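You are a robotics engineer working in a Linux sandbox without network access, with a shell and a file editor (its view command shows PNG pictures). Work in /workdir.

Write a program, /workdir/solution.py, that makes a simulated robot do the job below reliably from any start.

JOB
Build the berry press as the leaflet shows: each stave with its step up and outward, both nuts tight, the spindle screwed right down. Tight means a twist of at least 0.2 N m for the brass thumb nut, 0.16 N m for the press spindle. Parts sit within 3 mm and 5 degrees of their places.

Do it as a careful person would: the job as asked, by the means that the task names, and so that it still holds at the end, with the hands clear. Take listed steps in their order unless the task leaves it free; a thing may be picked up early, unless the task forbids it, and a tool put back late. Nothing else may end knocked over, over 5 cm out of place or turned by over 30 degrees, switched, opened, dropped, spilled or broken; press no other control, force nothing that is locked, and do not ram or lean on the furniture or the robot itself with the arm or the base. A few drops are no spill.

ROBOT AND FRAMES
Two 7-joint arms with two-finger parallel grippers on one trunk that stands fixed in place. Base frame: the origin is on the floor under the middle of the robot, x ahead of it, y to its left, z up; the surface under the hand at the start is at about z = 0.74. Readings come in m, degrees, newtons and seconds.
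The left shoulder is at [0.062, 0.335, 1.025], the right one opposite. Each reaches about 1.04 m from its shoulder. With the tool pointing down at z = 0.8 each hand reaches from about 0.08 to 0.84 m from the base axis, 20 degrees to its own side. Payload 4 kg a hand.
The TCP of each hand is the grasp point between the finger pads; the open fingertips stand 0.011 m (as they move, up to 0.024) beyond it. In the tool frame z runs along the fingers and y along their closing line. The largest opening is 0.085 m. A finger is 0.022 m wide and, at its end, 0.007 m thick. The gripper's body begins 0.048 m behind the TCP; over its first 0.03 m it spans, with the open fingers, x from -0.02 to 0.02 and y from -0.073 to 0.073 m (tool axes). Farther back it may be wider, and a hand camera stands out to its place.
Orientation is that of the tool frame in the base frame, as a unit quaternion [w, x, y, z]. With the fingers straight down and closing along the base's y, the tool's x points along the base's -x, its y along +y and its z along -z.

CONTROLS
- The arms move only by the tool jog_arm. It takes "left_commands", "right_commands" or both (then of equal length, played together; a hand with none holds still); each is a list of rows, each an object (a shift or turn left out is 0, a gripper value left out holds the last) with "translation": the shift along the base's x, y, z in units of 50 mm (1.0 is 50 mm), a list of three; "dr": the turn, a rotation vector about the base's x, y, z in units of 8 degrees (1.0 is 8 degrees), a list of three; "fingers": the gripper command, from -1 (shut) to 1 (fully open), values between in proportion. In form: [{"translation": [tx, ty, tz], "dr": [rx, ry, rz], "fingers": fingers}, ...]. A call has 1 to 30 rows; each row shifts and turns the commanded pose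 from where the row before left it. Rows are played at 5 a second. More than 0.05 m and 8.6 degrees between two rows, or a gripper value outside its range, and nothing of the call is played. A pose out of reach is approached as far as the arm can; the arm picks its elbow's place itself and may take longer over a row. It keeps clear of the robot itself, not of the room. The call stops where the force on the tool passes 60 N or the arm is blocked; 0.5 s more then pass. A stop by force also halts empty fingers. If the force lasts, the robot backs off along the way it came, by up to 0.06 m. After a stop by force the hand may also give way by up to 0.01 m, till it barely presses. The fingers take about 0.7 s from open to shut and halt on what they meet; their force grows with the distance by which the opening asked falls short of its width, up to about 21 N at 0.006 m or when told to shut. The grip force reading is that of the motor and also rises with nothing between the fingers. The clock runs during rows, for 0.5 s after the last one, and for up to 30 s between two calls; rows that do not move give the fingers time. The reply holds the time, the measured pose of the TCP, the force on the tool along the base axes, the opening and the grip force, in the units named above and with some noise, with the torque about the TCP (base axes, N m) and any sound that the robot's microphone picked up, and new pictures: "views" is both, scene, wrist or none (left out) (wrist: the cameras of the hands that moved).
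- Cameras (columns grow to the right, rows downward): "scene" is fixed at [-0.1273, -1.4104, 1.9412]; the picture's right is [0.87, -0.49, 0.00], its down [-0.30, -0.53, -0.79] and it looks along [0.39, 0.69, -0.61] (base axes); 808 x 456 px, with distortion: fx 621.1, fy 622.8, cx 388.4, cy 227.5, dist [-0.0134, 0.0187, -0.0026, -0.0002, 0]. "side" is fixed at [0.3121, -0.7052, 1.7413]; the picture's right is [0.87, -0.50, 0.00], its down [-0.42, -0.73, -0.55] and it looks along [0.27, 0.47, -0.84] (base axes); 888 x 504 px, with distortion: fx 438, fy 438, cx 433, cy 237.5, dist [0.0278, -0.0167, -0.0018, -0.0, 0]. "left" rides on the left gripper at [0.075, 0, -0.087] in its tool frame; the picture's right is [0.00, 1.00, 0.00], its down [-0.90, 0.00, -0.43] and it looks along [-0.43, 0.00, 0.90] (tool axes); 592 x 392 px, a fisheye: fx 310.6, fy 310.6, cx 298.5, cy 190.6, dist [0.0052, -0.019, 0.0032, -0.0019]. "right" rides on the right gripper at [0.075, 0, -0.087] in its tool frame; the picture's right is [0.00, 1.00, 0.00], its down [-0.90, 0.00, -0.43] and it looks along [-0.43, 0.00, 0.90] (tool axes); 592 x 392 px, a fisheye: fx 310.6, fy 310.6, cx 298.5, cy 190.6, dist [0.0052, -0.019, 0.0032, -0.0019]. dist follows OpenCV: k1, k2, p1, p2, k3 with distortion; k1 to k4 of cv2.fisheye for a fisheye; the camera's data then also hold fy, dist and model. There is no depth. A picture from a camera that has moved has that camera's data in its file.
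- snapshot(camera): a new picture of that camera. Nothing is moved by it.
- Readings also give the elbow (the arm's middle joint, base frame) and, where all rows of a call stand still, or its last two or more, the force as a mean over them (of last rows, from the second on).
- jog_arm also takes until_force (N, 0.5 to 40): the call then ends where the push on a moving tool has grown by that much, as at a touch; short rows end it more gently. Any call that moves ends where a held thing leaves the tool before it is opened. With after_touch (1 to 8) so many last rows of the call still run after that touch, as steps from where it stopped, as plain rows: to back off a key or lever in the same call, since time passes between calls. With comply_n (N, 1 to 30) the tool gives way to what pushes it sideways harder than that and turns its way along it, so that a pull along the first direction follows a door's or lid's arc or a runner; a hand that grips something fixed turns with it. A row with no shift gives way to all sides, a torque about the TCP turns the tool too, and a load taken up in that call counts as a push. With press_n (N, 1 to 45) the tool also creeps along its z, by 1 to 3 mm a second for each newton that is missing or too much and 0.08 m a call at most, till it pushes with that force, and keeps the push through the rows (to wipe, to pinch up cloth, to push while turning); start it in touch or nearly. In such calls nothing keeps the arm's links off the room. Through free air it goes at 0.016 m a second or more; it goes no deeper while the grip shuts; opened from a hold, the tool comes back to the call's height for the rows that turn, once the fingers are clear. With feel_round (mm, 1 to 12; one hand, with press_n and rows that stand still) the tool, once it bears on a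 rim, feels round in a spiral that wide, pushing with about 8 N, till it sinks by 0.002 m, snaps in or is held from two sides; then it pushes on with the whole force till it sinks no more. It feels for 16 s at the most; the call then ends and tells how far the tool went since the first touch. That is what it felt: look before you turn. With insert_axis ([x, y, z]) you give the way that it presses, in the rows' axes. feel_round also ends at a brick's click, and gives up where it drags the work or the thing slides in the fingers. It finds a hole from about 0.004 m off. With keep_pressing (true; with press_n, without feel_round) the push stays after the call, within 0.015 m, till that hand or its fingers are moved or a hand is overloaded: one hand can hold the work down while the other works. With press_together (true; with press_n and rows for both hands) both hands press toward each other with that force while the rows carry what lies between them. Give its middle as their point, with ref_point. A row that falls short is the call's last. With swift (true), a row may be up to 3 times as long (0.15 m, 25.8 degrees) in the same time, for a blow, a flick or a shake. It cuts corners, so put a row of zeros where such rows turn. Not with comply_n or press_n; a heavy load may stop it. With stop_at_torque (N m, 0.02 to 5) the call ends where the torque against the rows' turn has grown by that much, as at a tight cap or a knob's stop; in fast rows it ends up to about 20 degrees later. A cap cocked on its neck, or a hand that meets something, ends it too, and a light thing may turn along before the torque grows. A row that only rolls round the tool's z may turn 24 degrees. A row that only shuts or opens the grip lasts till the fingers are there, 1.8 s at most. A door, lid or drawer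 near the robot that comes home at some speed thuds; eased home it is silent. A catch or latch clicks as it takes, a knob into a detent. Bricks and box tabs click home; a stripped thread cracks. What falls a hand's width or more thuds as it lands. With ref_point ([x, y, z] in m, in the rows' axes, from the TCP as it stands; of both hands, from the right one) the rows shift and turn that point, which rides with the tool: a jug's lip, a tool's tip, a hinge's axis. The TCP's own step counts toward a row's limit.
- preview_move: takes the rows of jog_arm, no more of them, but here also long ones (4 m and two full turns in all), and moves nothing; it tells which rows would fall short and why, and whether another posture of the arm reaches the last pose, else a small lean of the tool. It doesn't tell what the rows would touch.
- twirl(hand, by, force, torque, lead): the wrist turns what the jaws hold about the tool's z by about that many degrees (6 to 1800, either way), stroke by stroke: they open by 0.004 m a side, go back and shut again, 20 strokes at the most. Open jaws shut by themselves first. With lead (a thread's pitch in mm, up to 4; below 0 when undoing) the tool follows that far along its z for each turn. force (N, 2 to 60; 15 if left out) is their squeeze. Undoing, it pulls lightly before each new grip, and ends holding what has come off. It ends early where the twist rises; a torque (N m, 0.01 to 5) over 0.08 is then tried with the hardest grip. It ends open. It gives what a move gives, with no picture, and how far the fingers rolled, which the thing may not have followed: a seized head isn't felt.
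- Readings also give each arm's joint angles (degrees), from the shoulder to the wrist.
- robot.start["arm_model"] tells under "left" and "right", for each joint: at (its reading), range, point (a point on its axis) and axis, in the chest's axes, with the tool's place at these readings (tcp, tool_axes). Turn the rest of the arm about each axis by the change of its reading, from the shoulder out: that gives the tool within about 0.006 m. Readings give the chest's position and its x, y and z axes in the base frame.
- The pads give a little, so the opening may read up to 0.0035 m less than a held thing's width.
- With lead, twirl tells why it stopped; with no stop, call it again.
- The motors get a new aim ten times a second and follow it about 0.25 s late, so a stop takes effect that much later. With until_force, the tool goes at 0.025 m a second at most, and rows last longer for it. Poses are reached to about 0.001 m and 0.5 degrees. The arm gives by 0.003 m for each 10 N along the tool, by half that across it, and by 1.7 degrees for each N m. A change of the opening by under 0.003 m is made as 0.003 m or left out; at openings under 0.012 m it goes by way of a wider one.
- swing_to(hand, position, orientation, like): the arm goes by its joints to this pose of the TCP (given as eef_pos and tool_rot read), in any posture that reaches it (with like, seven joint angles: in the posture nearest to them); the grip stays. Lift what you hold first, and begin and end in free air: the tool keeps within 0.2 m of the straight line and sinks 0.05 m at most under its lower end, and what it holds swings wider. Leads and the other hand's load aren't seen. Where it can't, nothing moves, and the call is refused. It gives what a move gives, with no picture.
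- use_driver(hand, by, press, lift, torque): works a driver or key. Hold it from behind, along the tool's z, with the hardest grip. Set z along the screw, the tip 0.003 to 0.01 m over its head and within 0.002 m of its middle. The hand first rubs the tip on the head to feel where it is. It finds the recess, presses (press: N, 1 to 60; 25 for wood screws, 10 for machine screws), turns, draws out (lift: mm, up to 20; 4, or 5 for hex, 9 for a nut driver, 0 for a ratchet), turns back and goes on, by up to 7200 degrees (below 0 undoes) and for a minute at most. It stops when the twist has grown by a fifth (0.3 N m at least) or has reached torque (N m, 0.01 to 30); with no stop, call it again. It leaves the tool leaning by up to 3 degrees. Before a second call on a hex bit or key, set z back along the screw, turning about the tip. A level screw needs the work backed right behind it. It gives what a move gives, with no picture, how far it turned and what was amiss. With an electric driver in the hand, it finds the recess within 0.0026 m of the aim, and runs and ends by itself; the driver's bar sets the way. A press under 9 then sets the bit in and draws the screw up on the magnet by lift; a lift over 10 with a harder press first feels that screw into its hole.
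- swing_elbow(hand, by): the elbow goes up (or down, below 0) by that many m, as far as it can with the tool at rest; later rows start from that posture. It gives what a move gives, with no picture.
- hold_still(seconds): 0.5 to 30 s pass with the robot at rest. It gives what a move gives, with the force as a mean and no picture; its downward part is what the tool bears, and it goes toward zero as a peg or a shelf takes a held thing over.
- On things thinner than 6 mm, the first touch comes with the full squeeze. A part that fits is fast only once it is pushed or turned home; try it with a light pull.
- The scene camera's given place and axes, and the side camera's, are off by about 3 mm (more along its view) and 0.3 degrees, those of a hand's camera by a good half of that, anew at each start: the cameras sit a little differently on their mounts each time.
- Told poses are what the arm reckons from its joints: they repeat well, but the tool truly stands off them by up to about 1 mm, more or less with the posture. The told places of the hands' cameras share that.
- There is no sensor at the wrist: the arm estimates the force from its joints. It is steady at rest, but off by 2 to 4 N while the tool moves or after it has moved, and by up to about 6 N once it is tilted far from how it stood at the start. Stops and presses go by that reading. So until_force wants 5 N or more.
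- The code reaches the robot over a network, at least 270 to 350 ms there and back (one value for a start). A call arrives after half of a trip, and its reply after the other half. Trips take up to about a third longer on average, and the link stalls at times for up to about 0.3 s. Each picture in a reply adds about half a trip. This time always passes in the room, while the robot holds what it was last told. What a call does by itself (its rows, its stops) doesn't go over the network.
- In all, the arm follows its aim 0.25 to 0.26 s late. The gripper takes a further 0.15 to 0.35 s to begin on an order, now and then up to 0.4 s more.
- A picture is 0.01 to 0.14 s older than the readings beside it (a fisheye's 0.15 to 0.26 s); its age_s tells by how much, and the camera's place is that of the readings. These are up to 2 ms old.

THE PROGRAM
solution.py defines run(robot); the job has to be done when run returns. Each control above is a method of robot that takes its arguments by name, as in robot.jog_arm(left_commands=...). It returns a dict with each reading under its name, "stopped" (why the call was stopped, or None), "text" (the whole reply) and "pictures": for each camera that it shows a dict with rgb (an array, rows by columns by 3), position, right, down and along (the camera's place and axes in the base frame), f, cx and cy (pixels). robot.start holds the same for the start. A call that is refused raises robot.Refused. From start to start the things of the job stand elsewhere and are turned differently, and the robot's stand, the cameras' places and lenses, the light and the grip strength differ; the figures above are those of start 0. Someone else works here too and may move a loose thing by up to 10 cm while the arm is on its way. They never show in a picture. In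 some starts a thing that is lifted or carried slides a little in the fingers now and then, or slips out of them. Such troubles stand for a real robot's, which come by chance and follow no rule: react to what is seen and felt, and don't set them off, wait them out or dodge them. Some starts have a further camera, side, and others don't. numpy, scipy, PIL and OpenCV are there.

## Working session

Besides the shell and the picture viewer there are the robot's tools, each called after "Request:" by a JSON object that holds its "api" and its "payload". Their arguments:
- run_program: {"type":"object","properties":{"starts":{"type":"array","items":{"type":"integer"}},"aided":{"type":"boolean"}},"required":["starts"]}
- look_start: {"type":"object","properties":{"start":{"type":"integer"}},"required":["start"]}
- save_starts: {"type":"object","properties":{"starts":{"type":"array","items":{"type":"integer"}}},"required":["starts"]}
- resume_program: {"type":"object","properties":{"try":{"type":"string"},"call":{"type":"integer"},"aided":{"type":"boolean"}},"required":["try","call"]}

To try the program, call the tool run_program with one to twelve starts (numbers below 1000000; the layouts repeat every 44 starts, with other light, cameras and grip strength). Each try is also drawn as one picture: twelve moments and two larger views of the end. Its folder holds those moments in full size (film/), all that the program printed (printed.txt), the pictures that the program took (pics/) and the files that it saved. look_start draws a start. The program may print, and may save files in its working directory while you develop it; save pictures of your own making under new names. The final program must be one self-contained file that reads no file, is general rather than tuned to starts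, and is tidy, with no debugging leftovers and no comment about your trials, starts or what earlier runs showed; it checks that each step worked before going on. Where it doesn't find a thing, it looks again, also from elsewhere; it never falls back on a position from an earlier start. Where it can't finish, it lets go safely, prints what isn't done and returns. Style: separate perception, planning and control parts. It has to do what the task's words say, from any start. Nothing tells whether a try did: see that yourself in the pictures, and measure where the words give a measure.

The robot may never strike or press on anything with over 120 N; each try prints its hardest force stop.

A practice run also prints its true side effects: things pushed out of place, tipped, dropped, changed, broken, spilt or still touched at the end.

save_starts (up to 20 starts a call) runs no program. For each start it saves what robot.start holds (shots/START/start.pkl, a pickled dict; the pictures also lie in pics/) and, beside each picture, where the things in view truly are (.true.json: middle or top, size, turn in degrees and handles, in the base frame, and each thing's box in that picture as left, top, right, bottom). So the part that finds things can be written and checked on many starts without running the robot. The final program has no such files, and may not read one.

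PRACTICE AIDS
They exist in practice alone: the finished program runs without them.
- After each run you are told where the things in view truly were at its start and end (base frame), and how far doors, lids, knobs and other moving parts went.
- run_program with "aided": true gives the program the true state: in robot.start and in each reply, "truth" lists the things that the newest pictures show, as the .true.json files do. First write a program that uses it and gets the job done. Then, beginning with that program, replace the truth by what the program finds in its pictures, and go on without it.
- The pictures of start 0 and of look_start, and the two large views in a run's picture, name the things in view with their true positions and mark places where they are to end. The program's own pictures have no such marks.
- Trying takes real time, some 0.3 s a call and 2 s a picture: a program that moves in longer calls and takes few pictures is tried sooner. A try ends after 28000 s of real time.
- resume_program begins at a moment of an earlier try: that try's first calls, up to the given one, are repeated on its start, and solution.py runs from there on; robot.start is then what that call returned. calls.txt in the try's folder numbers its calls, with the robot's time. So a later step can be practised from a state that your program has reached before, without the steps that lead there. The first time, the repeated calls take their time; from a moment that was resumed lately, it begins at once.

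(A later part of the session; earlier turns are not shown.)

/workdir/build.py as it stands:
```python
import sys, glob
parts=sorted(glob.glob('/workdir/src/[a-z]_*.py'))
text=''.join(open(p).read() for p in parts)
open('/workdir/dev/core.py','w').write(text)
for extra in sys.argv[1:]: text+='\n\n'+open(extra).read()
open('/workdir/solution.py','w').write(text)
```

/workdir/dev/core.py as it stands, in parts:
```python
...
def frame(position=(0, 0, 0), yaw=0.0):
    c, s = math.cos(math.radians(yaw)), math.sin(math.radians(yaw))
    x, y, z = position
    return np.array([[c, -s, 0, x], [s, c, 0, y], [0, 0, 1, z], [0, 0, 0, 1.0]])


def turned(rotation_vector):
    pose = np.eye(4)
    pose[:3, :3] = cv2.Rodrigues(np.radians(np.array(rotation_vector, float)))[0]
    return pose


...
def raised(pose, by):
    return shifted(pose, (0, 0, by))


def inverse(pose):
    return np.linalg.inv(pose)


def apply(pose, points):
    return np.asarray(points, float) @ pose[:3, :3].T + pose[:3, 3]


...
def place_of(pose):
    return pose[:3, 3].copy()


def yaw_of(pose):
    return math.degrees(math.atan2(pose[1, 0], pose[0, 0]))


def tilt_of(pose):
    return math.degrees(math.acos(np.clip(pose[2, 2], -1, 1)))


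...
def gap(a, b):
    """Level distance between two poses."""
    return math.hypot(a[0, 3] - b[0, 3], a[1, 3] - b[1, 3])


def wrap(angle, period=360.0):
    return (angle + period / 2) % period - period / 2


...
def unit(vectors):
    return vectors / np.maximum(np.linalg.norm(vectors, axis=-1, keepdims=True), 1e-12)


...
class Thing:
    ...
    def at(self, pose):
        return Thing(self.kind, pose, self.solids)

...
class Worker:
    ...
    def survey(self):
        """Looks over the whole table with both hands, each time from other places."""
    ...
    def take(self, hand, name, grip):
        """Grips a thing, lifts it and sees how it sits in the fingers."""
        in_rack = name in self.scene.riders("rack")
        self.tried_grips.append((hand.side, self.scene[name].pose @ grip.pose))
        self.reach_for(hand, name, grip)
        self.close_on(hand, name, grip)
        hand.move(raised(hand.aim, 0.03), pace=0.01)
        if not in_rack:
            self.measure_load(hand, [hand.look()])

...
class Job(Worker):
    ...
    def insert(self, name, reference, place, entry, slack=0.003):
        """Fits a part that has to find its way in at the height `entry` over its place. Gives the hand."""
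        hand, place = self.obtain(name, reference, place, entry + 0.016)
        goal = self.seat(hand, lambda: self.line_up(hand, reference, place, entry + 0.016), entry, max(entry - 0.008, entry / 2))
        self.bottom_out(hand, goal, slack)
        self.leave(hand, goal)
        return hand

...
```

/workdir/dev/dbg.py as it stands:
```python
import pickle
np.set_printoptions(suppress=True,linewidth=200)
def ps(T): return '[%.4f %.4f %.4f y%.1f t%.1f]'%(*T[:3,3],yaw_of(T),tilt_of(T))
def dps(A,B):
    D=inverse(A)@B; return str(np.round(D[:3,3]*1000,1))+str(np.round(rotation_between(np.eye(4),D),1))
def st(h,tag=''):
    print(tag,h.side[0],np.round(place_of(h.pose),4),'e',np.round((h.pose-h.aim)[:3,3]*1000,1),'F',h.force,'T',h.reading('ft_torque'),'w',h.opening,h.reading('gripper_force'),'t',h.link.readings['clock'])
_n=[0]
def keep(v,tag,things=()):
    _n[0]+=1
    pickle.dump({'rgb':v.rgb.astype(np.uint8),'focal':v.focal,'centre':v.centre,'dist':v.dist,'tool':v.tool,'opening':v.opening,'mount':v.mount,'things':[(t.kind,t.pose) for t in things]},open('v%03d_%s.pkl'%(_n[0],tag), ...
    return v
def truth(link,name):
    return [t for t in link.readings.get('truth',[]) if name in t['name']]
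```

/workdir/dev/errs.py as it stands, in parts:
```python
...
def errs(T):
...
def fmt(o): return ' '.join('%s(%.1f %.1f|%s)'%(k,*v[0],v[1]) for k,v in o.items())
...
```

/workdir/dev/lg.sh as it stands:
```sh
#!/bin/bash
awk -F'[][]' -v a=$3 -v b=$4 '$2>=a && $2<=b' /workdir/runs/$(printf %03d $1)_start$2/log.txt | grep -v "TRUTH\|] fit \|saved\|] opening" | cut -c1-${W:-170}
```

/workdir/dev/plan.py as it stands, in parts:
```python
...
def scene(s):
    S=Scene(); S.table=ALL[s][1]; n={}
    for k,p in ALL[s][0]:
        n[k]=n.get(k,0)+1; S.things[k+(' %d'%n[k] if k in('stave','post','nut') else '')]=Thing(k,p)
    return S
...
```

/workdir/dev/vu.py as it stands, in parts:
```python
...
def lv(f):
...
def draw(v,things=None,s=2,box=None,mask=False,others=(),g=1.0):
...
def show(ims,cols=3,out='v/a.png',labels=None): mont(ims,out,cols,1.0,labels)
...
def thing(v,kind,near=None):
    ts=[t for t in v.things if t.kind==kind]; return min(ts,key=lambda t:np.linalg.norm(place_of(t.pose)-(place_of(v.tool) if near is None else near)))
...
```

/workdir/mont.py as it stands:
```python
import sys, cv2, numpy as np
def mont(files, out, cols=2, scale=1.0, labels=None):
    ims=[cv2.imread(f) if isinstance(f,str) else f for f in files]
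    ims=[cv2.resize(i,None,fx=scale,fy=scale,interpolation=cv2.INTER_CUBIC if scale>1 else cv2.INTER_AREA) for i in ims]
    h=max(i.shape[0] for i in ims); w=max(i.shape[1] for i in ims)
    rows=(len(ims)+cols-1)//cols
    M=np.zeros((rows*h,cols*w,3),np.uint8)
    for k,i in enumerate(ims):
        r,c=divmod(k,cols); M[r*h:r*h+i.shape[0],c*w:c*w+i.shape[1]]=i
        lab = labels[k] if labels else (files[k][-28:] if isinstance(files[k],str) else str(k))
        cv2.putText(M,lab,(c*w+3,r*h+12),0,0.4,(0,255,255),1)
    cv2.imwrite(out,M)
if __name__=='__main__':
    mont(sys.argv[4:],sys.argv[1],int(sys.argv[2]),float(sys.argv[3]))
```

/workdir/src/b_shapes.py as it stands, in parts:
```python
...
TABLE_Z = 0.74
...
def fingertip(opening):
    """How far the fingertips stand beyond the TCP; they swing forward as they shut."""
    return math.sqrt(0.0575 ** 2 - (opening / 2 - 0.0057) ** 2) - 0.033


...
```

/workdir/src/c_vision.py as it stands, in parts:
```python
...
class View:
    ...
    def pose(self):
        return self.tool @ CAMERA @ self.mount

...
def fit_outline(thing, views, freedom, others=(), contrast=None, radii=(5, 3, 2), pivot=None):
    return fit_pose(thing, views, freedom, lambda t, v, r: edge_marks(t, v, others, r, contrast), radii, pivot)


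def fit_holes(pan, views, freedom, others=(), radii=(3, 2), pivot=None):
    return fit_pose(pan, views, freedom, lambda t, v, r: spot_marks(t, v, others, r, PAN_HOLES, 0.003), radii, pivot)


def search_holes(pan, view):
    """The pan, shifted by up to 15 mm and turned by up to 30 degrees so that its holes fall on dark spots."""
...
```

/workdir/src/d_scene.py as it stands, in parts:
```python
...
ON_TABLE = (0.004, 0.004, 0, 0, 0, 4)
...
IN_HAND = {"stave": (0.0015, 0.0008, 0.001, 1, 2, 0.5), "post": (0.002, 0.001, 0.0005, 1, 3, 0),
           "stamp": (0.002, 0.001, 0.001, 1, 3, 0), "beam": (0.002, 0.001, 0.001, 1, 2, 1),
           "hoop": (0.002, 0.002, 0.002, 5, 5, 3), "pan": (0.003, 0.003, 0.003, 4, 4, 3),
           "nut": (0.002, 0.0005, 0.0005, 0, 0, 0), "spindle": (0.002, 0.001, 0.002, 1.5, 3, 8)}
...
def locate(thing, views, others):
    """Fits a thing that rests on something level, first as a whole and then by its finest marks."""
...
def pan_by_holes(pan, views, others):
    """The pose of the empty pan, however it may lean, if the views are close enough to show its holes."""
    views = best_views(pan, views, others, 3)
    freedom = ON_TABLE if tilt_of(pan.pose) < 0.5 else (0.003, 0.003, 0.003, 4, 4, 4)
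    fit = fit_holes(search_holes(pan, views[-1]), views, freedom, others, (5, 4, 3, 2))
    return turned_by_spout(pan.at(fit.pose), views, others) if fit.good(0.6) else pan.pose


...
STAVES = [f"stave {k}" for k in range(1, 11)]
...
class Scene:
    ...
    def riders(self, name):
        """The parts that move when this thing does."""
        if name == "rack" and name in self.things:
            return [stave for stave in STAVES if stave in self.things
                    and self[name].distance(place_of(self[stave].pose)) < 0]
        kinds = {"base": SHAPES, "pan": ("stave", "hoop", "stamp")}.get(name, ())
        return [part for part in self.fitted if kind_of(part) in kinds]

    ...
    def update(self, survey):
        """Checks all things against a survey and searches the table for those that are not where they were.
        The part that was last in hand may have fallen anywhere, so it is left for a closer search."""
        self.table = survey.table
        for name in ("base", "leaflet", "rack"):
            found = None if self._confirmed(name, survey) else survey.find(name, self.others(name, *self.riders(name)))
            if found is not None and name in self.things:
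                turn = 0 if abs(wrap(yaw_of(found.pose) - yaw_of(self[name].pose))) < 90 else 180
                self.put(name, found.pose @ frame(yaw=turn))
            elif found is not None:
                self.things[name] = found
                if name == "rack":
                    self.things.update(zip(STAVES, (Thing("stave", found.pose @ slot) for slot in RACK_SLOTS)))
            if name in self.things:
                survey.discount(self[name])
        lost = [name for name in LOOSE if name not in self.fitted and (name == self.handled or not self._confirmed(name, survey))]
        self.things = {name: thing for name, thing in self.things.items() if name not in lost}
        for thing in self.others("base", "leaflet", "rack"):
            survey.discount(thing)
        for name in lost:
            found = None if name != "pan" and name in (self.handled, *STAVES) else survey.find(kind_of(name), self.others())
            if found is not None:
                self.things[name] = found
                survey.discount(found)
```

```bash
cd /workdir; cat > /tmp/ed2.py <<'EOF'
import sys; sys.path.insert(0,'/workdir/dev'); from ed import *
sub('d','''    freedom = ON_TABLE if tilt_of(pan.pose) < 0.5 else (0.003, 0.003, 0.003, 4, 4, 4)
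    fit = fit_holes(search_holes(pan, views[-1]), views, freedom, others, (5, 4, 3, 2))
''','''    flat, freedom = frame((*pan.pose[:2, 3], TABLE_Z), yaw_of(pan.pose)), (0.003, 0.003, 0.003, 4, 4, 4)
    if tilt_of(pan.pose) < 3 and gap(flat, pan.pose) < 0.004:
        pan, freedom = pan.at(flat), ON_TABLE
    fit = fit_holes(search_holes(pan, views[-1]), views, freedom, others, (5, 4, 3, 2))
''')
sub('d','''        The part that was last in hand may have fallen anywhere, so it is left for a closer search."""
        self.table = survey.table
''','''        The part that was last in hand may have fallen anywhere, so it is left for a closer search;
        so are stray staves and a pan that has been moved."""
        for_later = [self.handled, *STAVES] + ["pan"] * (self.table is not None)
        self.table = survey.table
''')
sub('d','''None if name != "pan" and name in (self.handled, *STAVES) else''','''None if name in for_later else''')
sub('g','''        """Grips a thing, lifts it and sees how it sits in the fingers."""
        in_rack = name in self.scene.riders("rack")
''','''        """Grips a thing, lifts it and sees how it sits in the fingers.
        If this is not the first try, a mishap even before the grip calls for a close search."""
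        in_rack = name in self.scene.riders("rack")
        if self.tried_grips:
            self.scene.handled = name
''')
EOF
python3 /tmp/ed2.py; python3 build.py; cat dev/errs.py; python3 dev/errs.py 68 14 15 16 17 20 26
```

```text
"""errors of the true parts against their places on the base: python3 dev/errs.py RUN [steps]"""
import sys,glob,re,ast,numpy as np
def rot(a): a=np.radians(a); return np.array([[np.cos(a),-np.sin(a)],[np.sin(a),np.cos(a)]])
def errs(T):
    b=[t for t in T if t[0]=='press base']
    if not b: return None
    b=b[0]; c=np.array(b[1][:2]); by=b[2]-90; R=rot(by); out={}
    po=[np.array(t[1][:2]) for t in T if t[0]=='press post' and abs(t[1][2]-.83)<.003]
    st=[t for t in T if t[0]=='basket stave' and abs(t[1][2]-.82)<.004]
    for t in T:
        p=np.array(t[1][:2])
        if t[0]=='juice pan' and t[1][2]>.78:
            q=p-.016*rot(t[2]-90)[:,0]; out['pan']=(R.T@(q-c)*1000,(t[2]-b[2]+180)%360-180)
        if t[0]=='green hoop' and t[1][2]>.84: out['hoop']=(R.T@(p-c)*1000,t[3])
        if t[0]=='press stamp' and t[1][2]>.83: out['stamp']=(R.T@(p-c)*1000,t[3])
    e=[]
    for t in st:
        q=R.T@(np.array(t[1][:2])-c); a=np.degrees(np.arctan2(q[1],q[0])); k=round(a/36)
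        e.append(q-.044*rot(36*k)[:,0])
    if e: e=1000*np.array(e); out['staves']=(e.mean(axis=0),np.round(np.linalg.norm(e,axis=1).max(),1))
    return out
def fmt(o): return ' '.join('%s(%.1f %.1f|%s)'%(k,*v[0],v[1]) for k,v in o.items())
if __name__=='__main__':
  for d in sorted(glob.glob('/workdir/runs/%03d_start*'%int(sys.argv[1]))):
    step=None; last={}
    for l in open(d+'/log.txt'):
        if '== step' in l: step=int(l.split()[3])
        if 'TRUTH' in l:
            o=errs(ast.literal_eval(l[l.index('TRUTH')+6:]))
            if o: last[step]=o
    want=[int(a) for a in sys.argv[2:]]
    for s in want or [max(last)]:
        if s in last: print(d[-8:],s,fmt(last[s]))
_start59 14 pan(-0.9 0.1|-1.0) hoop(-2.9 -1.4|0) staves(-1.6 -0.7|2.5)
_start59 15 pan(0.1 -0.0|0.0) hoop(-1.9 -1.2|0) staves(0.0 -0.3|1.0)
_start59 16 pan(0.1 0.2|-1.0) hoop(-1.9 -1.2|0) stamp(-1.0 -0.1|0) staves(0.0 -0.3|1.0)
_start59 17 pan(0.1 0.2|-1.0) hoop(-1.9 -1.2|0) stamp(0.0 0.0|0) staves(0.0 -0.2|1.0)
_start59 20 pan(0.1 0.2|-1.0) hoop(-0.9 -1.1|0) stamp(0.0 0.0|0) staves(0.0 -0.1|1.0)
_start59 26 pan(0.1 -0.0|0.0) hoop(-0.9 -1.1|0) stamp(0.0 0.0|0) staves(0.0 -0.2|1.0)
_start61 14 pan(1.0 0.6|0.0) hoop(1.9 -1.2|0) staves(1.3 0.0|2.9)
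_start61 15 pan(0.1 0.1|0.0) hoop(1.0 -1.7|0) staves(-0.0 -0.4|1.5)
_start61 16 pan(0.1 0.1|0.0) hoop(1.0 -1.7|0) stamp(0.9 0.5|0) staves(-0.0 -0.4|1.5)
_start61 17 pan(0.1 0.1|0.0) hoop(1.0 -1.7|0) stamp(0.5 -0.9|0) staves(-0.0 -0.4|1.5)
_start61 20 pan(0.1 0.1|0.0) hoop(0.5 -0.9|0) stamp(0.5 -0.9|0) staves(-0.0 -0.4|1.5)
_start61 26 pan(0.1 0.4|-1.0) hoop(-0.4 -1.4|0) stamp(0.5 -0.9|0) staves(-0.1 -0.3|1.2)
_start64 14 pan(-1.0 -0.5|-1.0) hoop(-1.0 2.0|0) staves(-1.4 -0.2|2.9)
_start64 15 pan(1.0 0.3|0.0) hoop(1.0 2.0|0) staves(0.5 -0.2|1.2)
_start64 16 pan(1.0 0.3|0.0) hoop(1.0 2.0|0) stamp(1.0 0.0|0) staves(0.5 -0.2|1.2)
_start64 17 pan(1.0 0.3|0.0) hoop(1.0 2.0|0) stamp(1.0 0.0|0) staves(0.5 -0.2|1.2)
_start64 20 pan(1.0 0.3|0.0) hoop(1.0 2.0|0) stamp(1.0 0.0|0) staves(0.5 -0.2|1.2)
_start64 26 pan(1.0 0.3|0.0) hoop(1.0 1.0|0) stamp(1.0 0.0|0) staves(0.5 -0.3|1.6)
_start66 14 pan(1.2 -1.2|1.0) hoop(1.2 -1.9|0) staves(0.7 -1.1|2.7)
_start66 15 pan(0.1 -0.0|0.0) hoop(1.1 -0.9|0) staves(0.4 -0.3|1.3)
_start66 16 pan(0.1 -0.0|0.0) hoop(1.1 -0.9|0) stamp(1.1 -0.9|0) staves(0.4 -0.3|1.3)
_start66 17 pan(0.1 -0.0|0.0) hoop(1.1 -0.9|0) stamp(0.0 0.0|0) staves(0.4 -0.3|1.3)
_start66 20 pan(0.1 -0.0|0.0) hoop(1.1 -0.9|0) stamp(0.0 0.0|0) staves(0.4 -0.3|1.3)
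_start66 26 pan(0.1 -0.3|1.0) hoop(1.1 -0.9|0) stamp(0.0 0.0|0) staves(0.4 -0.3|1.3)
_start67 14 pan(0.0 -0.7|0.0) hoop(0.0 -1.0|0) staves(0.0 -0.8|1.6)
_start67 15 pan(0.0 0.6|-1.0) hoop(0.0 0.0|0) staves(0.1 0.2|1.0)
_start67 16 pan(0.0 0.6|-1.0) hoop(0.0 0.0|0) stamp(0.0 0.0|0) staves(0.1 0.2|1.0)
_start67 17 pan(0.0 0.6|-1.0) hoop(0.0 0.0|0) stamp(0.0 0.0|0) staves(0.1 0.2|1.0)
_start67 20 pan(0.0 0.6|-1.0) hoop(0.0 0.0|0) stamp(0.0 0.0|0) staves(-0.0 0.2|1.0)
_start67 26 pan(0.0 0.6|-1.0) hoop(0.0 0.0|0) stamp(0.0 0.0|0) staves(-0.0 0.2|1.0)
_start71 14 pan(0.1 1.4|0.0) hoop(1.0 1.0|0) staves(-0.1 1.1|2.0)
_start71 15 pan(0.1 1.4|0.0) hoop(1.0 1.0|0) staves(-0.1 1.1|2.0)
_start71 16 pan(0.1 1.4|0.0) hoop(0.0 1.0|0) stamp(0.0 1.0|0) staves(-0.1 1.1|2.0)
_start71 17 pan(0.1 1.4|0.0) hoop(0.0 1.0|0) stamp(0.0 1.0|0) staves(-0.1 1.1|2.0)
_start71 20 pan(0.1 2.7|-1.0) hoop(1.2 5.0|0) stamp(0.1 3.0|0) staves(0.4 2.8|4.1)
_start71 26 pan(1.1 2.7|-1.0) hoop(1.2 5.0|0) stamp(0.1 3.0|0) staves(0.8 2.7|3.7)
_start72 14 pan(0.1 -1.4|1.0) hoop(1.0 -0.2|0) staves(-0.0 -1.8|2.9)
_start72 15 pan(1.3 -0.3|0.0) hoop(2.2 0.6|0) staves(0.6 -0.5|1.5)
_start72 16 pan(1.3 -0.3|0.0) hoop(2.2 0.6|0) stamp(1.0 -0.2|0) staves(0.6 -0.5|1.5)
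_start72 17 pan(1.3 -0.3|0.0) hoop(2.2 0.6|0) stamp(1.0 -0.2|0) staves(0.6 -0.5|1.5)
_start72 20 pan(1.3 -0.3|0.0) hoop(2.2 0.6|0) stamp(1.0 -0.2|0) staves(0.6 -0.5|1.5)
_start72 26 pan(1.5 0.7|0.0) hoop(2.2 0.6|0) stamp(1.0 -0.2|0) staves(0.8 0.1|1.6)
_start88 14 pan(0.0 -1.0|1.0) hoop(-1.0 -2.0|0) staves(0.1 -1.2|2.1)
_start88 15 pan(0.0 -0.7|0.0) hoop(-0.9 -3.0|0) staves(0.3 -1.3|2.1)
_start88 16 pan(0.0 -0.7|0.0) hoop(-0.9 -3.0|0) stamp(-1.0 -1.0|0) staves(0.3 -1.3|2.1)
_start88 17 pan(0.0 -0.7|0.0) hoop(-0.9 -3.0|0) stamp(-1.0 -1.0|0) staves(0.3 -1.3|2.1)
_start88 20 pan(0.0 -0.7|0.0) hoop(-1.0 -2.0|0) stamp(-1.0 -1.0|0) staves(0.3 -1.3|2.1)
_start88 26 pan(0.0 -0.7|0.0) hoop(-1.0 -1.0|0) stamp(-1.0 -0.0|0) staves(0.3 -0.3|1.3)
_start91 14 pan(-1.0 0.7|0.0) hoop(-1.0 1.0|0) staves(-1.1 0.2|1.7)
_start91 15 pan(1.0 0.7|0.0) hoop(0.0 1.0|0) staves(0.4 0.6|1.9)
_start91 16 pan(1.0 0.7|0.0) hoop(0.0 1.0|0) stamp(2.0 -0.0|0) staves(0.4 0.6|1.9)
_start91 17 pan(1.0 0.7|0.0) hoop(0.0 1.0|0) stamp(0.0 0.0|0) staves(0.4 0.6|1.9)
_start91 20 pan(1.0 0.7|0.0) hoop(0.0 1.0|0) stamp(0.0 0.0|0) staves(0.3 0.6|1.5)
_start91 26 pan(1.0 0.7|0.0) hoop(0.0 1.0|0) stamp(-1.0 0.0|0) staves(0.2 0.3|1.5)
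_start92 14 pan(-0.8 0.3|-1.0) hoop(-0.1 2.2|0) staves(-1.3 0.5|2.2)
_start92 15 pan(-0.4 1.0|0.0) hoop(-0.1 2.2|0) staves(-0.4 1.1|2.4)
_start92 16 pan(-0.4 1.0|0.0) hoop(-0.1 2.2|0) stamp(-0.5 1.3|0) staves(-0.4 1.1|2.4)
_start92 17 pan(-0.4 1.0|0.0) hoop(-0.1 2.2|0) stamp(-0.9 0.4|0) staves(-0.4 1.0|2.4)
_start92 20 pan(-0.4 1.0|0.0) hoop(-0.1 2.2|0) stamp(-0.9 0.4|0) staves(-0.4 1.0|2.4)
_start92 26 pan(-0.4 1.0|0.0) hoop(-0.1 2.2|0) stamp(-0.9 0.4|0) staves(-0.6 0.9|1.7)
```

```bash
cd /workdir; python3 - <<'EOF'
import sys,ast; sys.path.insert(0,'dev')
from errs import *
for l in open('runs/068_start71/log.txt'):
    n=int(l[1:l.index(']')])
    if n<600 or n>1010: continue
    if 'TRUTH' in l:
        T=ast.literal_eval(l[l.index('TRUTH')+6:]); print(n,fmt(errs(T)),[t[1:] for t in T if 'post' in t[0]])
    elif any(k in l for k in ('== step','TROUBLE','grip ','hunt','plan_')): print(l.strip()[:150])
EOF
```

```text
[601] hunt post 13 [0.4483 0.2762 0.7400 y-136.9 t0.0] mid [0.448 0.276 0.802] 5s
602 pan(0.1 1.4|0.0) hoop(0.0 1.0|0) stamp(0.0 1.0|0) staves(-0.1 1.1|2.0) [([0.448, 0.277, 0.802], -29.0, 0), ([0.536, 0.379, 0.802], -168.0, 0)]
[602] == step 18 post 1
[616] grip post 1 left miss [-0.2 -0.1 -0.5] [0.4475 0.2765 0.8527 y-14.9 t180.0] lean0
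633 pan(0.1 1.4|0.0) hoop(0.0 1.0|0) stamp(0.0 1.0|0) staves(-0.1 1.1|2.0) [([0.478, 0.1, 0.83], -47.0, 0), ([0.536, 0.379, 0.802], -168.0, 0)]
[633] == step 19 post 2
[644] grip post 2 left miss [-0.7  0.3 -0.3] [0.5322 0.3766 0.8518 y27.6 t160.0] lean20
[662] TROUBLE the post 2 does not go all the way down < persist go fit_post insert bottom_out
[666] TROUBLE the post 2 is not seen in the fingers < persist clear_hands withdraw put_away measure_load
[695] hunt post 10 [0.5244 0.3052 0.7550 y149.5 t90.0] mid [0.471 0.337 0.755] 5s
[706] hunt post 13 [0.5248 0.3044 0.7549 y59.4 t89.9] mid [0.472 0.336 0.755] 6s
707 pan(0.1 2.7|-1.0) hoop(1.2 6.0|0) stamp(0.1 3.0|0) staves(0.5 2.9|4.3) [([0.478, 0.1, 0.83], -47.0, 0), ([0.471, 0.336, 0.754], 59.0, 90)]
[707] == step 19 post 2
[707] plan_move post [0.5248 0.3044 0.7549 y59.4 t89.9] -> ('left', '[0.5460 0.3507 0.7550 y150.0 t90.0]')
[713] grip post 2 left miss [-0.3  0.1 -0.8] [0.4971 0.3184 0.7696 y-30.7 t173.1] lean7
[732] hunt post 3 [0.5464 0.3496 0.7550 y-119.4 t90.0] mid [0.516 0.296 0.755] 3s
[732] plan_move post [0.5464 0.3496 0.7550 y-119.4 t90.0] -> ('left', '[0.5360 0.3600 0.7400 y-90.0 t0.0]')
[741] grip post 2 left miss [ 0.8  0.3 -0.3] [0.5122 0.2899 0.7692 y61.0 t150.0] lean30
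[760] hunt post 3 [0.5358 0.3625 0.7400 y-146.8 t0.0] mid [0.536 0.362 0.802] 1s
[774] grip post 2 left miss [ 0.3 -0.5 -0.2] [0.5324 0.3599 0.8521 y39.7 t160.0] lean20
787 pan(0.1 2.7|-1.0) hoop(1.2 6.0|0) stamp(0.1 3.0|0) staves(0.4 2.8|4.1) [([0.478, 0.1, 0.83], -47.0, 0), ([0.485, -0.1, 0.83], 10.0, 180)]
[787] == step 20 the beam
[801] grip beam left miss [0.6 0.2 0. ] [0.5370 0.4869 0.7664 y0.1 t180.0] lean0
[805] TROUBLE the left hand stopped in row 5 (left hand): the held thing left the tool; the commanded pose is now the measured one < go fit_beam line_
[832] hunt beam 10 [0.5326 0.4450 0.7400 y170.9 t0.0] mid [0.533 0.445 0.751] 8s
[842] hunt beam 13 [0.5327 0.4449 0.7400 y-9.3 t0.0] mid [0.533 0.445 0.751] 11s
843 pan(0.1 2.7|-1.0) hoop(1.2 6.0|0) stamp(0.1 3.0|0) staves(0.4 2.8|4.1) [([0.478, 0.1, 0.83], -47.0, 0), ([0.485, -0.1, 0.83], 10.0, 180)]
[843] == step 20 the beam
[857] grip beam left miss [-0.7 -0.3  0. ] [0.5325 0.4448 0.7662 y-9.2 t180.0] lean0
876 pan(0.1 2.7|-1.0) hoop(1.2 5.0|0) stamp(0.1 3.0|0) staves(0.4 2.8|4.1) [([0.478, 0.1, 0.83], -47.0, 0), ([0.485, -0.1, 0.83], 10.0, 180)]
[876] == step 21 starting nut 1
[890] grip nut 1 right miss [ 0.1  0.2 -0.3] [0.4838 -0.2983 0.7662 y1.9 t180.0] lean0
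934 pan(0.1 2.7|-1.0) hoop(1.2 5.0|0) stamp(0.1 3.0|0) staves(0.4 2.9|4.1) [([0.479, 0.1, 0.83], -47.0, 0), ([0.485, -0.1, 0.83], 10.0, 180)]
[934] == step 22 tightening nut 1
964 pan(1.1 2.7|-1.0) hoop(1.2 5.0|0) stamp(0.1 3.0|0) staves(0.4 2.8|3.5) [([0.479, 0.1, 0.83], -47.0, 0), ([0.485, -0.1, 0.83], 10.0, 180)]
[964] == step 23 starting nut 2
[976] grip nut 2 right miss [-0.2  0.5  0.3] [0.4937 -0.3915 0.7665 y-1.7 t180.0] lean0
```

```bash
cd /workdir; dev/lg.sh 68 71 644 672; cat > /tmp/e3.py <<'EOF'
from vu import *
d='runs/068_start71'
def num(f): return int(os.path.basename(f)[1:].split('_')[0])
fs=[f for f in sorted(glob.glob(d+'/v*.pkl'),key=num) if 644<=num(f)<=668]
print([num(f) for f in fs])
vs=[lv(f) for f in fs]
show([draw(v,[t for t in v.things if t.kind=='post'],0.8) for v in vs],3)
EOF
cd dev; PYTHONPATH=$PYTHONPATH:. python3 /tmp/e3.py
```

```text
[644] touch [  6.7   3.5 -20.7] False went -21.3 [0.5318 0.3765 0.8516 y27.8 t160.0] [ 1.   0.4 -1. ]
[644] grip post 2 left miss [-0.7  0.3 -0.3] [0.5322 0.3766 0.8518 y27.6 t160.0] lean20
[647] locate_held post 1 [-3.   4.8  0.1][ 2.   1.4 -0. ] 0.36 121 <measure_load
[649] locate_held post 1 [2.  1.2 0. ][ 0.5 -1.3 -0. ] 0.32 124 <measure_load
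[649] locate base 1 [0.3 1.1 0. ][ 0.   0.  -0.2] 0.91 161 <line_up
[650] settle 0 [0.  0.2 0. ] [0.  0.2 0. ] [0. 0. 0.]
[651] touch [ -0.  -0. -15.] False went -14.8 [0.4851 -0.0999 0.9202 y-87.8 t0.2] [-0.1 -0.8 -1. ]
[653] touch [  -0.    -0.  -158.2] True went -47.7 [0.4834 -0.0997 0.8725 y-87.8 t0.4] [-1.3  0.8 -0.5]
[655] touch [  -0.    -0.  -110.5] True went -2.6 [0.4831 -0.0995 0.8699 y-87.9 t0.4] [-2.   0.6  0.6]
[657] touch [  -0.    -0.  -107.9] True went -1.4 [0.4837 -0.0994 0.8685 y-87.9 t0.2] [-0.5  0.2 -0.3]
[659] touch [  -0.    -0.  -106.5] True went -1.3 [0.4831 -0.0994 0.8672 y-87.7 t0.4] [-0.5  1.3  0.2]
[661] touch [  -0.    -0.  -105.2] True went -0.9 [0.4833 -0.0999 0.8663 y-87.5 t0.5] [-1.1  1.8  0. ]
[662] locate_held post 1 [-1.6  2.   0. ][1.1 1.  0. ] 0.30 123 <measure_load
[662] TROUBLE the post 2 does not go all the way down < persist go fit_post insert bottom_out
[663] touch [0. 0. 0.] False went 0.0 [0.2402 -0.5006 1.0806 y-45.2 t179.7] [-1.5 -1.9 -0.1]
[664] touch [  0.   0. 100.] False went 99.5 [0.4844 -0.0997 0.9661 y-88.1 t0.1] [ 0.2 -0.9 -0.9]
[666] locate_held post 1 [ 1.8  1.2 -0. ][ 0.7 -1.1  0. ] 0.10 125 <measure_load
[666] TROUBLE the post 2 is not seen in the fingers < persist clear_hands withdraw put_away measure_load
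[669] touch [ -0.  -0. -70.] True went -39.1 [0.4747 0.3390 0.7604 y-60.0 t0.2] [ 0.5 -0.8 -1. ]
[647, 649, 662, 666]
```

View /workdir/v/a.png

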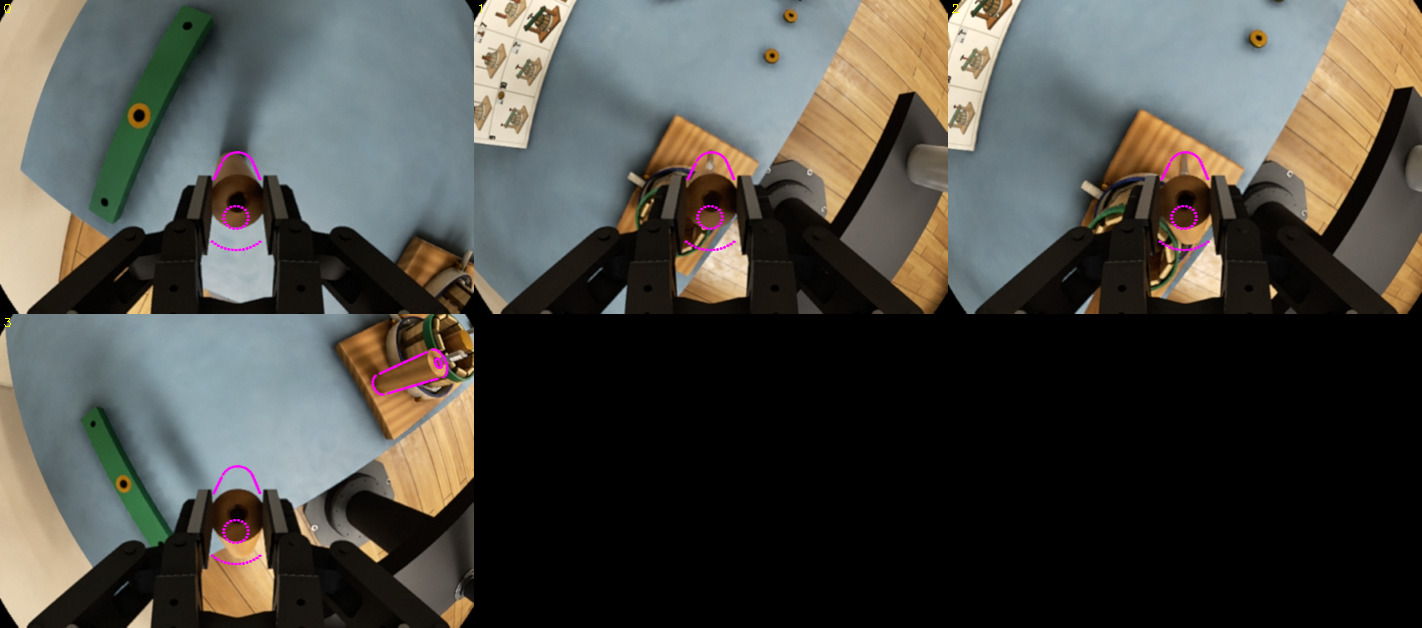

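```bash
cd /workdir; cat > /tmp/e3.py <<'EOF'
from vu import *
d='runs/068_start71'
ims=[]
for n in (647,649):
    v=lv(d+'/v%d_l.pkl'%n); thing=v.things[-1]; O=v.things[:-1]
    tool, axis = v.tool, thing.pose[:3, 2]
    pivot = frame(apply(tool, (0, 0, fingertip(v.opening) - 0.008)))
    across = unit(np.cross(tool[:3, 1], axis))
    pivot[:3, :3] = np.stack([across, np.cross(axis, across), axis], axis=1)
    fr=np.array(IN_HAND['post']); best=[]
    for swing,slide in itertools.product(range(-30,31,10),(0,.005,.01,.016,.022)):
        g=pivot @ turned((0, swing, 0)) @ inverse(pivot) @ raised(thing.pose, -slide)
        f=fit_outline(thing.at(g),[v],2*fr,O,None,(10,6,4,3,2),pivot)
        best.append((f.count*(f.support-.5),swing,slide,round(f.support,2),f.count,dps(thing.pose,f.pose),f.pose))
    best.sort(key=lambda b:-b[0])
    for b in best[:4]: print(n,b[1:6])
    ims+=[draw(v,[thing.at(b[6])],3,(apply(tool,(0,0,.03)),60,75)) for b in best[:2]]
show(ims,4)
EOF
cd dev; PYTHONPATH=$PYTHONPATH:. python3 /tmp/e3.py; cd ..; grep -h "locate_held post" runs/06[3-8]*/log.txt | awk '{print $(NF-2)}' | sort -n | awk '{a[NR]=$1} END{for(i=1;i<=NR;i+=int(NR/25))printf "%s ",a[i]; print NR}'
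```

```text
647 (0, 0.022, 0.53, 116, '[ -5.1   4.5 -22.2][ 1.8  2.7 -0. ]')
647 (-30, 0.022, 0.45, 111, '[-53.7 -32.4  -5.9][-15.3  25.8  -0.1]')
647 (30, 0.022, 0.47, 161, '[ 32.4  13.7 -16.9][  7.  -15.7   0.5]')
647 (-10, 0.022, 0.45, 142, '[ 15.8   8.3 -21.4][ 3.9 -7.4 -0. ]')
649 (-30, 0.022, 0.59, 109, '[-52.8 -28.1  -7.6][-13.1  25.5   0.4]')
649 (0, 0.022, 0.52, 126, '[ -0.4   1.5 -22. ][ 1.2  0.7 -0. ]')
649 (-20, 0.022, 0.49, 128, '[-62.8 -32.6  -0.1][-15.4  31.5   0.4]')
649 (10, 0.022, 0.47, 137, '[ 11.3  10.4 -20.9][ 5.3 -4.9 -0.2]')
0.10 0.36 0.59 0.64 0.68 0.69 0.70 0.72 0.73 0.73 0.74 0.75 0.75 0.76 0.77 0.77 0.78 0.78 0.79 0.79 0.80 0.80 0.81 0.81 0.82 0.86 0.87 187
```

View /workdir/v/a.png

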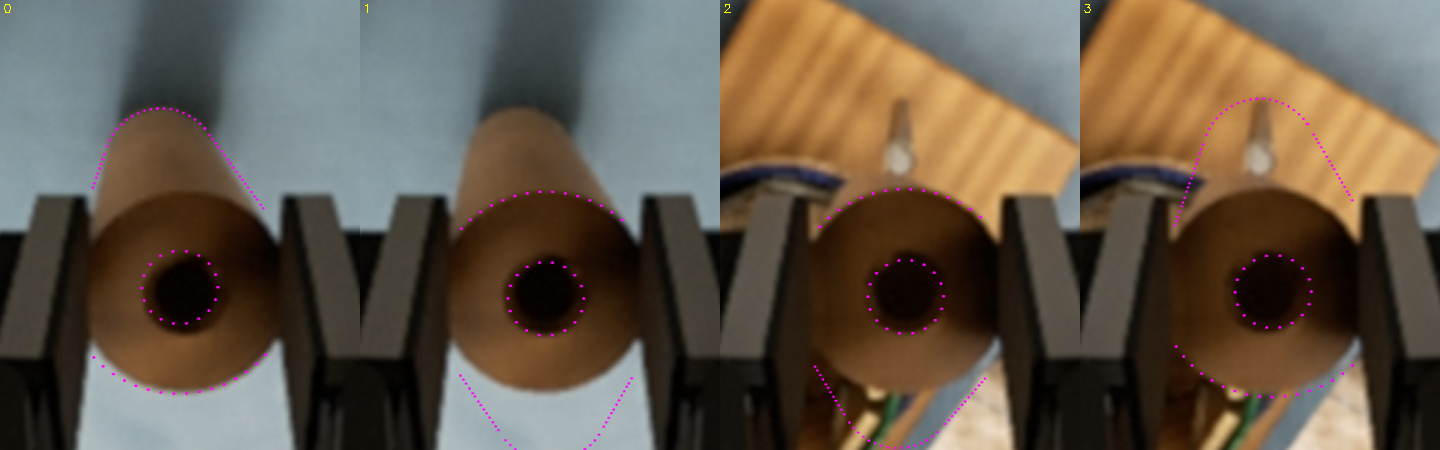

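```bash
cd /workdir; python3 - <<'EOF'
import glob,re,collections,numpy as np
S=collections.defaultdict(list)
for d in sorted(glob.glob('runs/06[1-8]_start*')):
    L=open(d+'/log.txt').read().split('\n')
    for i,l in enumerate(L):
        m=re.match(r'\[(\d+)\] locate_held (\w+) (\d) \[(.*?)\]\[(.*?)\] (\S+) (\d+)',l)
        if not m: continue
        k=m.group(2); sh=np.array(m.group(4).split(),float); s=float(m.group(6)); S[k].append(s)
        if (k in('post','stamp') and (abs(sh[2])>4 or s<.55)) or (s<.42 and int(m.group(7))>=12 and int(d[5:8])>=63):
            nxt=next((x for x in L[i+1:] if 'TROUBLE' in x or '== step' in x),'')
            print(d[5:],l[:75].replace('locate_held ','').replace('<measure_load',''),'->',nxt[:60])
for k,v in S.items(): print(k,len(v),np.round(np.percentile(v,[1,3,10,50]),2))
EOF
```

```text
061_start29 [659] post 1 [ -4.   -1.1 -18.7][-0.4  1.3  0. ] 0.74 163 <meas -> [668] == step 18 the beam
061_start5 [473] post 1 [-1.2 -1.1 -5. ][ 0.8 -1.5  0. ] 0.88 164 <measure -> [484] TROUBLE the post 2 does not go all the way down < pers
063_start22 [1058] spindle 1 [ 0.  -0.2  2.9][ 0.1 -0.   0. ] 0.40 216 <mea -> [1075] == step 24 screwing the spindle down
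063_start26 [701] spindle 1 [-0.  -0.5  0.1][-0.1  0.  -0. ] 0.41 326 <meas -> [743] == step 24 screwing the spindle down
063_start27 [503] post 1 [-0.4 -0.8 -0. ][ 0.3 -0.6  0. ] 0.36 122 <measure -> [505] TROUBLE the left hand falls short of its aim < seat <l
063_start27 [509] post 1 [ -5.5  -1.7 -16.4][-1.3  2.7 -0. ] 0.69 112 <meas -> [549] == step 17 post 2
064_start11 [121] beam 1 [0.  0.  0.2][ 0.  -0.3  0.2] 0.04 229 <measure_lo -> [121] TROUBLE the beam is not seen in the fingers < flips un
064_start11 [125] beam 1 [-0.7 -0.2 -0. ][ 0.1 -0.1  0. ] 0.04 234 <measure -> [125] TROUBLE the beam is not seen in the fingers < until cl
066_start51 [858] beam 1 [ 1.2 -0.5 -0.8][ 0.5 -1.5  0.2] 0.24 399 <measure -> [858] TROUBLE the beam is not seen in the fingers < persist 
066_start51 [862] beam 1 [ 1.  -0.6 -0.8][ 0.4 -1.8  0.5] 0.16 398 <measure -> [862] TROUBLE the beam is not seen in the fingers < persist 
068_start64 [525] post 1 [ 0.3  0.9 -0.1][ 0.6 -0.2 -0. ] 0.32 125 <measure -> [527] TROUBLE the post 1 is not seen in the fingers < insert
068_start64 [527] post 1 [-1.4 -0.9  0. ][-0.7  1.   0. ] 0.24 120 <measure -> [527] TROUBLE the post 1 is not seen in the fingers < insert
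068_start64 [531] post 1 [-2.4 -1.3  0.1][-0.4  1.1 -0. ] 0.21 123 <measure -> [531] TROUBLE the post 1 is not seen in the fingers < persis
068_start64 [882] spindle 1 [ 0.   0.  -0.2][-0.  0. -0.] 0.37 39 <measure_ -> [923] == step 26 screwing the spindle down
068_start66 [734] post 1 [  1.1   0.6 -17. ][ 0.7 -0.4  0.1] 0.82 163 <meas -> [748] == step 19 post 2
068_start71 [89] post 1 [-0.3  0.1 -4.3][-1. -2. -0.] 0.86 177 <measure_loa -> [122] TROUBLE the hands with the base stopped in row 11 (rig
068_start71 [563] post 1 [ 2.9 -1.   0.1][ 0.  -1.1  0. ] 0.53 165 <measure -> [564] TROUBLE the left hand stopped in row 7 (left hand): th
068_start71 [647] post 1 [-3.   4.8  0.1][ 2.   1.4 -0. ] 0.36 121 <measure -> [662] TROUBLE the post 2 does not go all the way down < pers
068_start71 [649] post 1 [2.  1.2 0. ][ 0.5 -1.3 -0. ] 0.32 124 <measure_lo -> [662] TROUBLE the post 2 does not go all the way down < pers
068_start71 [662] post 1 [-1.6  2.   0. ][1.1 1.  0. ] 0.30 123 <measure_lo -> [662] TROUBLE the post 2 does not go all the way down < pers
068_start71 [666] post 1 [ 1.8  1.2 -0. ][ 0.7 -1.1  0. ] 0.10 125 <measure -> [666] TROUBLE the post 2 is not seen in the fingers < persis
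068_start71 [746] post 1 [ 1.6 -0.1 -4.1][-0.  -2.7  0. ] 0.91 193 <measure -> [787] == step 20 the beam
beam 527 [0.63 0.8  0.85 0.9 ]
nut 305 [0.38 0.47 0.6  0.8 ]
pan 143 [0.89 0.89 0.92 1.  ]
stave 519 [0.71 0.77 0.82 0.9 ]
hoop 135 [0.69 0.7  0.74 0.88]
stamp 116 [0.77 0.79 0.82 0.92]
post 238 [0.26 0.38 0.63 0.77]
spindle 183 [0.41 0.45 0.52 0.75]
```

```bash
cd /workdir; cat > /tmp/e3.py <<'EOF'
from vu import *
import re,ast
from errs import errs
def num(f): return int(os.path.basename(f)[1:].split('_')[0])
ims=[]
for d in sorted(glob.glob('runs/068_start*')):
    L=open(d+'/log.txt').read()
    for step in (15,17,20):
        m=re.search(r'\[(\d+)\] == step %d '%step,L)
        if not m: continue
        n=int(m.group(1)); T=[x for x in re.finditer(r'TRUTH (.*)',L[:m.start()])][-1]; E=errs(ast.literal_eval(T.group(1)))
        vs=[lv(f) for f in sorted(glob.glob(d+'/v*.pkl'),key=num) if num(f)>n][:2]
        th=vs[-1].things; get=lambda k:[t for t in th if t.kind==k][0]; oth=lambda k:[t for t in th if t.kind!=k]
        b=locate(get('base'),vs,oth('base')).pose; M=b@inverse(get('base').pose)
        rel=lambda P:np.round(1000*place_of(inverse(b)@P)[:2],1)
        pan=get('pan'); out=''
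        if step==15: out+='holes%s '%rel(locate(pan,vs,oth('pan')).pose)
        f=fit_outline(pan,vs,(.002,.002,0,0,0,2),oth('pan'),None,(4,3,2)); out+='outline%s %.1f %.2f/%d '%(rel(f.pose),wrap(yaw_of(f.pose)-yaw_of(b)),f.support,f.count)
        h=locate(get('hoop'),vs,oth('hoop')); out+='true%s %d | hoop%s %.2f true%s'%(np.round(E['pan'][0],1),E['pan'][1],rel(h.pose),h.support,np.round(E['hoop'][0],1))
        print(d[-2:],step,out)
        if step==20 and len(ims)<4: ims+=[draw(v,[pan.at(f.pose),get('hoop').at(h.pose)],2,(place_of(pan.pose)+(0,0,.04),110,100),others=oth('pan')) for v in vs[:1]]
show(ims,4)
EOF
cd dev; PYTHONPATH=$PYTHONPATH:. python3 /tmp/e3.py
```

```text
59 15 holes[-1.3 -0.2] outline[-1.2 -0.2] 0.2 0.92/316 true[-0.9  0.1] -1 | hoop[-3.2 -1.1] 0.62 true[-2.9 -1.4]
59 17 outline[0.2 0.8] -0.3 0.88/315 true[0.1 0.2] -1 | hoop[-1.7 -0.4] 0.63 true[-1.9 -1.2]
59 20 outline[ 0.  -0.3] 0.6 0.88/288 true[0.1 0.2] -1 | hoop[-2.4 -1.1] 0.55 true[-1.9 -1.2]
61 15 holes[0.7 0.4] outline[0.6 0.3] 1.1 0.91/336 true[1.  0.6] 0 | hoop[ 1.5 -0.6] 0.72 true[ 1.9 -1.2]
61 17 outline[-0.5 -0.3] 0.6 0.88/336 true[0.1 0.1] 0 | hoop[ 0.3 -1.3] 0.69 true[ 1.  -1.7]
61 20 outline[-0.4 -0.6] 0.5 0.88/312 true[0.1 0.1] 0 | hoop[ 1.4 -0.8] 0.53 true[ 0.5 -0.9]
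64 15 holes[-1.2 -0.4] outline[-1.2 -0.3] -0.1 0.91/317 true[-1.  -0.5] -1 | hoop[-0.7  1.4] 0.72 true[-1.  2.]
64 17 outline[ 0.5 -0.4] -0.0 0.87/313 true[1.  0.3] 0 | hoop[1.  1.4] 0.75 true[1. 2.]
64 20 outline[0.9 0.1] -0.6 0.92/291 true[1.  0.3] 0 | hoop[-0.1  1.3] 0.63 true[1. 2.]
66 15 holes[ 0.9 -1.3] outline[ 0.8 -1.3] 0.5 0.90/356 true[ 1.2 -1.2] 1 | hoop[ 1.7 -1.9] 0.63 true[ 1.2 -1.9]
66 17 outline[ 0.5 -0.8] 0.4 0.96/354 true[ 0.1 -0. ] 0 | hoop[ 2.1 -1.2] 0.47 true[ 1.1 -0.9]
66 20 outline[ 0.5 -0.1] 0.3 0.95/311 true[ 0.1 -0. ] 0 | hoop[2.9 0.3] 0.58 true[ 1.1 -0.9]
67 15 holes[-0.3 -1. ] outline[-0.2 -1. ] 0.6 0.94/315 true[ 0.  -0.7] 0 | hoop[-0.4 -1.3] 0.79 true[ 0. -1.]
67 17 outline[-0.2  0.7] -0.6 0.96/315 true[0.  0.6] -1 | hoop[-0.5  0.2] 0.77 true[0. 0.]
67 20 outline[-0.3  0.5] 0.2 0.91/292 true[0.  0.6] -1 | hoop[-0.2  0.3] 0.65 true[0. 0.]
71 15 holes[0.2 0.5] outline[0.2 0.5] 0.2 0.94/350 true[0.1 1.4] 0 | hoop[ 1.  -0.1] 0.71 true[1. 1.]
71 17 outline[-0.   0.9] -0.3 0.90/355 true[0.1 1.4] 0 | hoop[0.9 0.4] 0.67 true[0. 1.]
71 20 outline[0.4 2.4] -0.8 0.87/311 true[0.1 2.7] -1 | hoop[0.1 2.9] 0.42 true[1.2 6. ]
72 15 holes[-0.2 -1.7] outline[ 0.  -2.1] 0.2 0.82/313 true[ 0.1 -1.4] 1 | hoop[ 1.2 -0.5] 0.85 true[ 1.  -0.2]
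72 17 outline[ 0.6 -0.1] 0.3 0.91/317 true[ 1.3 -0.3] 0 | hoop[1.7 0.8] 0.73 true[2.2 0.6]
72 20 outline[ 0.4 -0.5] -0.1 0.93/287 true[ 1.3 -0.3] 0 | hoop[0.6 0.1] 0.59 true[2.2 0.6]
88 15 holes[-0.7 -0.4] outline[-0.8 -0.4] 0.4 0.95/315 true[ 0. -1.] 1 | hoop[-1.5 -1.9] 0.62 true[-1. -2.]
88 17 outline[-0.  -0.5] 0.4 0.93/317 true[ 0.  -0.7] 0 | hoop[-1.  -1.7] 0.72 true[-0.9 -3. ]
88 20 outline[-0.1 -1.6] 0.7 0.95/287 true[ 0.  -0.7] 0 | hoop[-1.  -2.4] 0.53 true[-1. -2.]
91 15 holes[-1.4 -0.2] outline[-1.5 -0.2] -0.6 0.93/320 true[-1.   0.7] 0 | hoop[-1.7  0.6] 0.74 true[-1.  1.]
91 17 outline[0.3 0.6] 0.2 0.91/315 true[1.  0.7] 0 | hoop[-0.2  1.4] 0.69 true[0. 1.]
91 20 outline[0.4 0.5] -0.4 0.94/290 true[1.  0.7] 0 | hoop[-2.3  0.4] 0.59 true[0. 1.]
92 15 holes[-0.7  0.4] outline[-0.7  0.3] -0.8 0.87/351 true[-0.8  0.3] -1 | hoop[-0.4  1.7] 0.62 true[-0.1  2.2]
92 17 outline[-0.3  1.1] 0.5 0.93/330 true[-0.4  1. ] 0 | hoop[0.3 2.3] 0.74 true[-0.1  2.2]
92 20 outline[-0.2  1.4] 0.3 0.96/300 true[-0.4  1. ] 0 | hoop[0.4 2.5] 0.65 true[-0.1  2.2]
```

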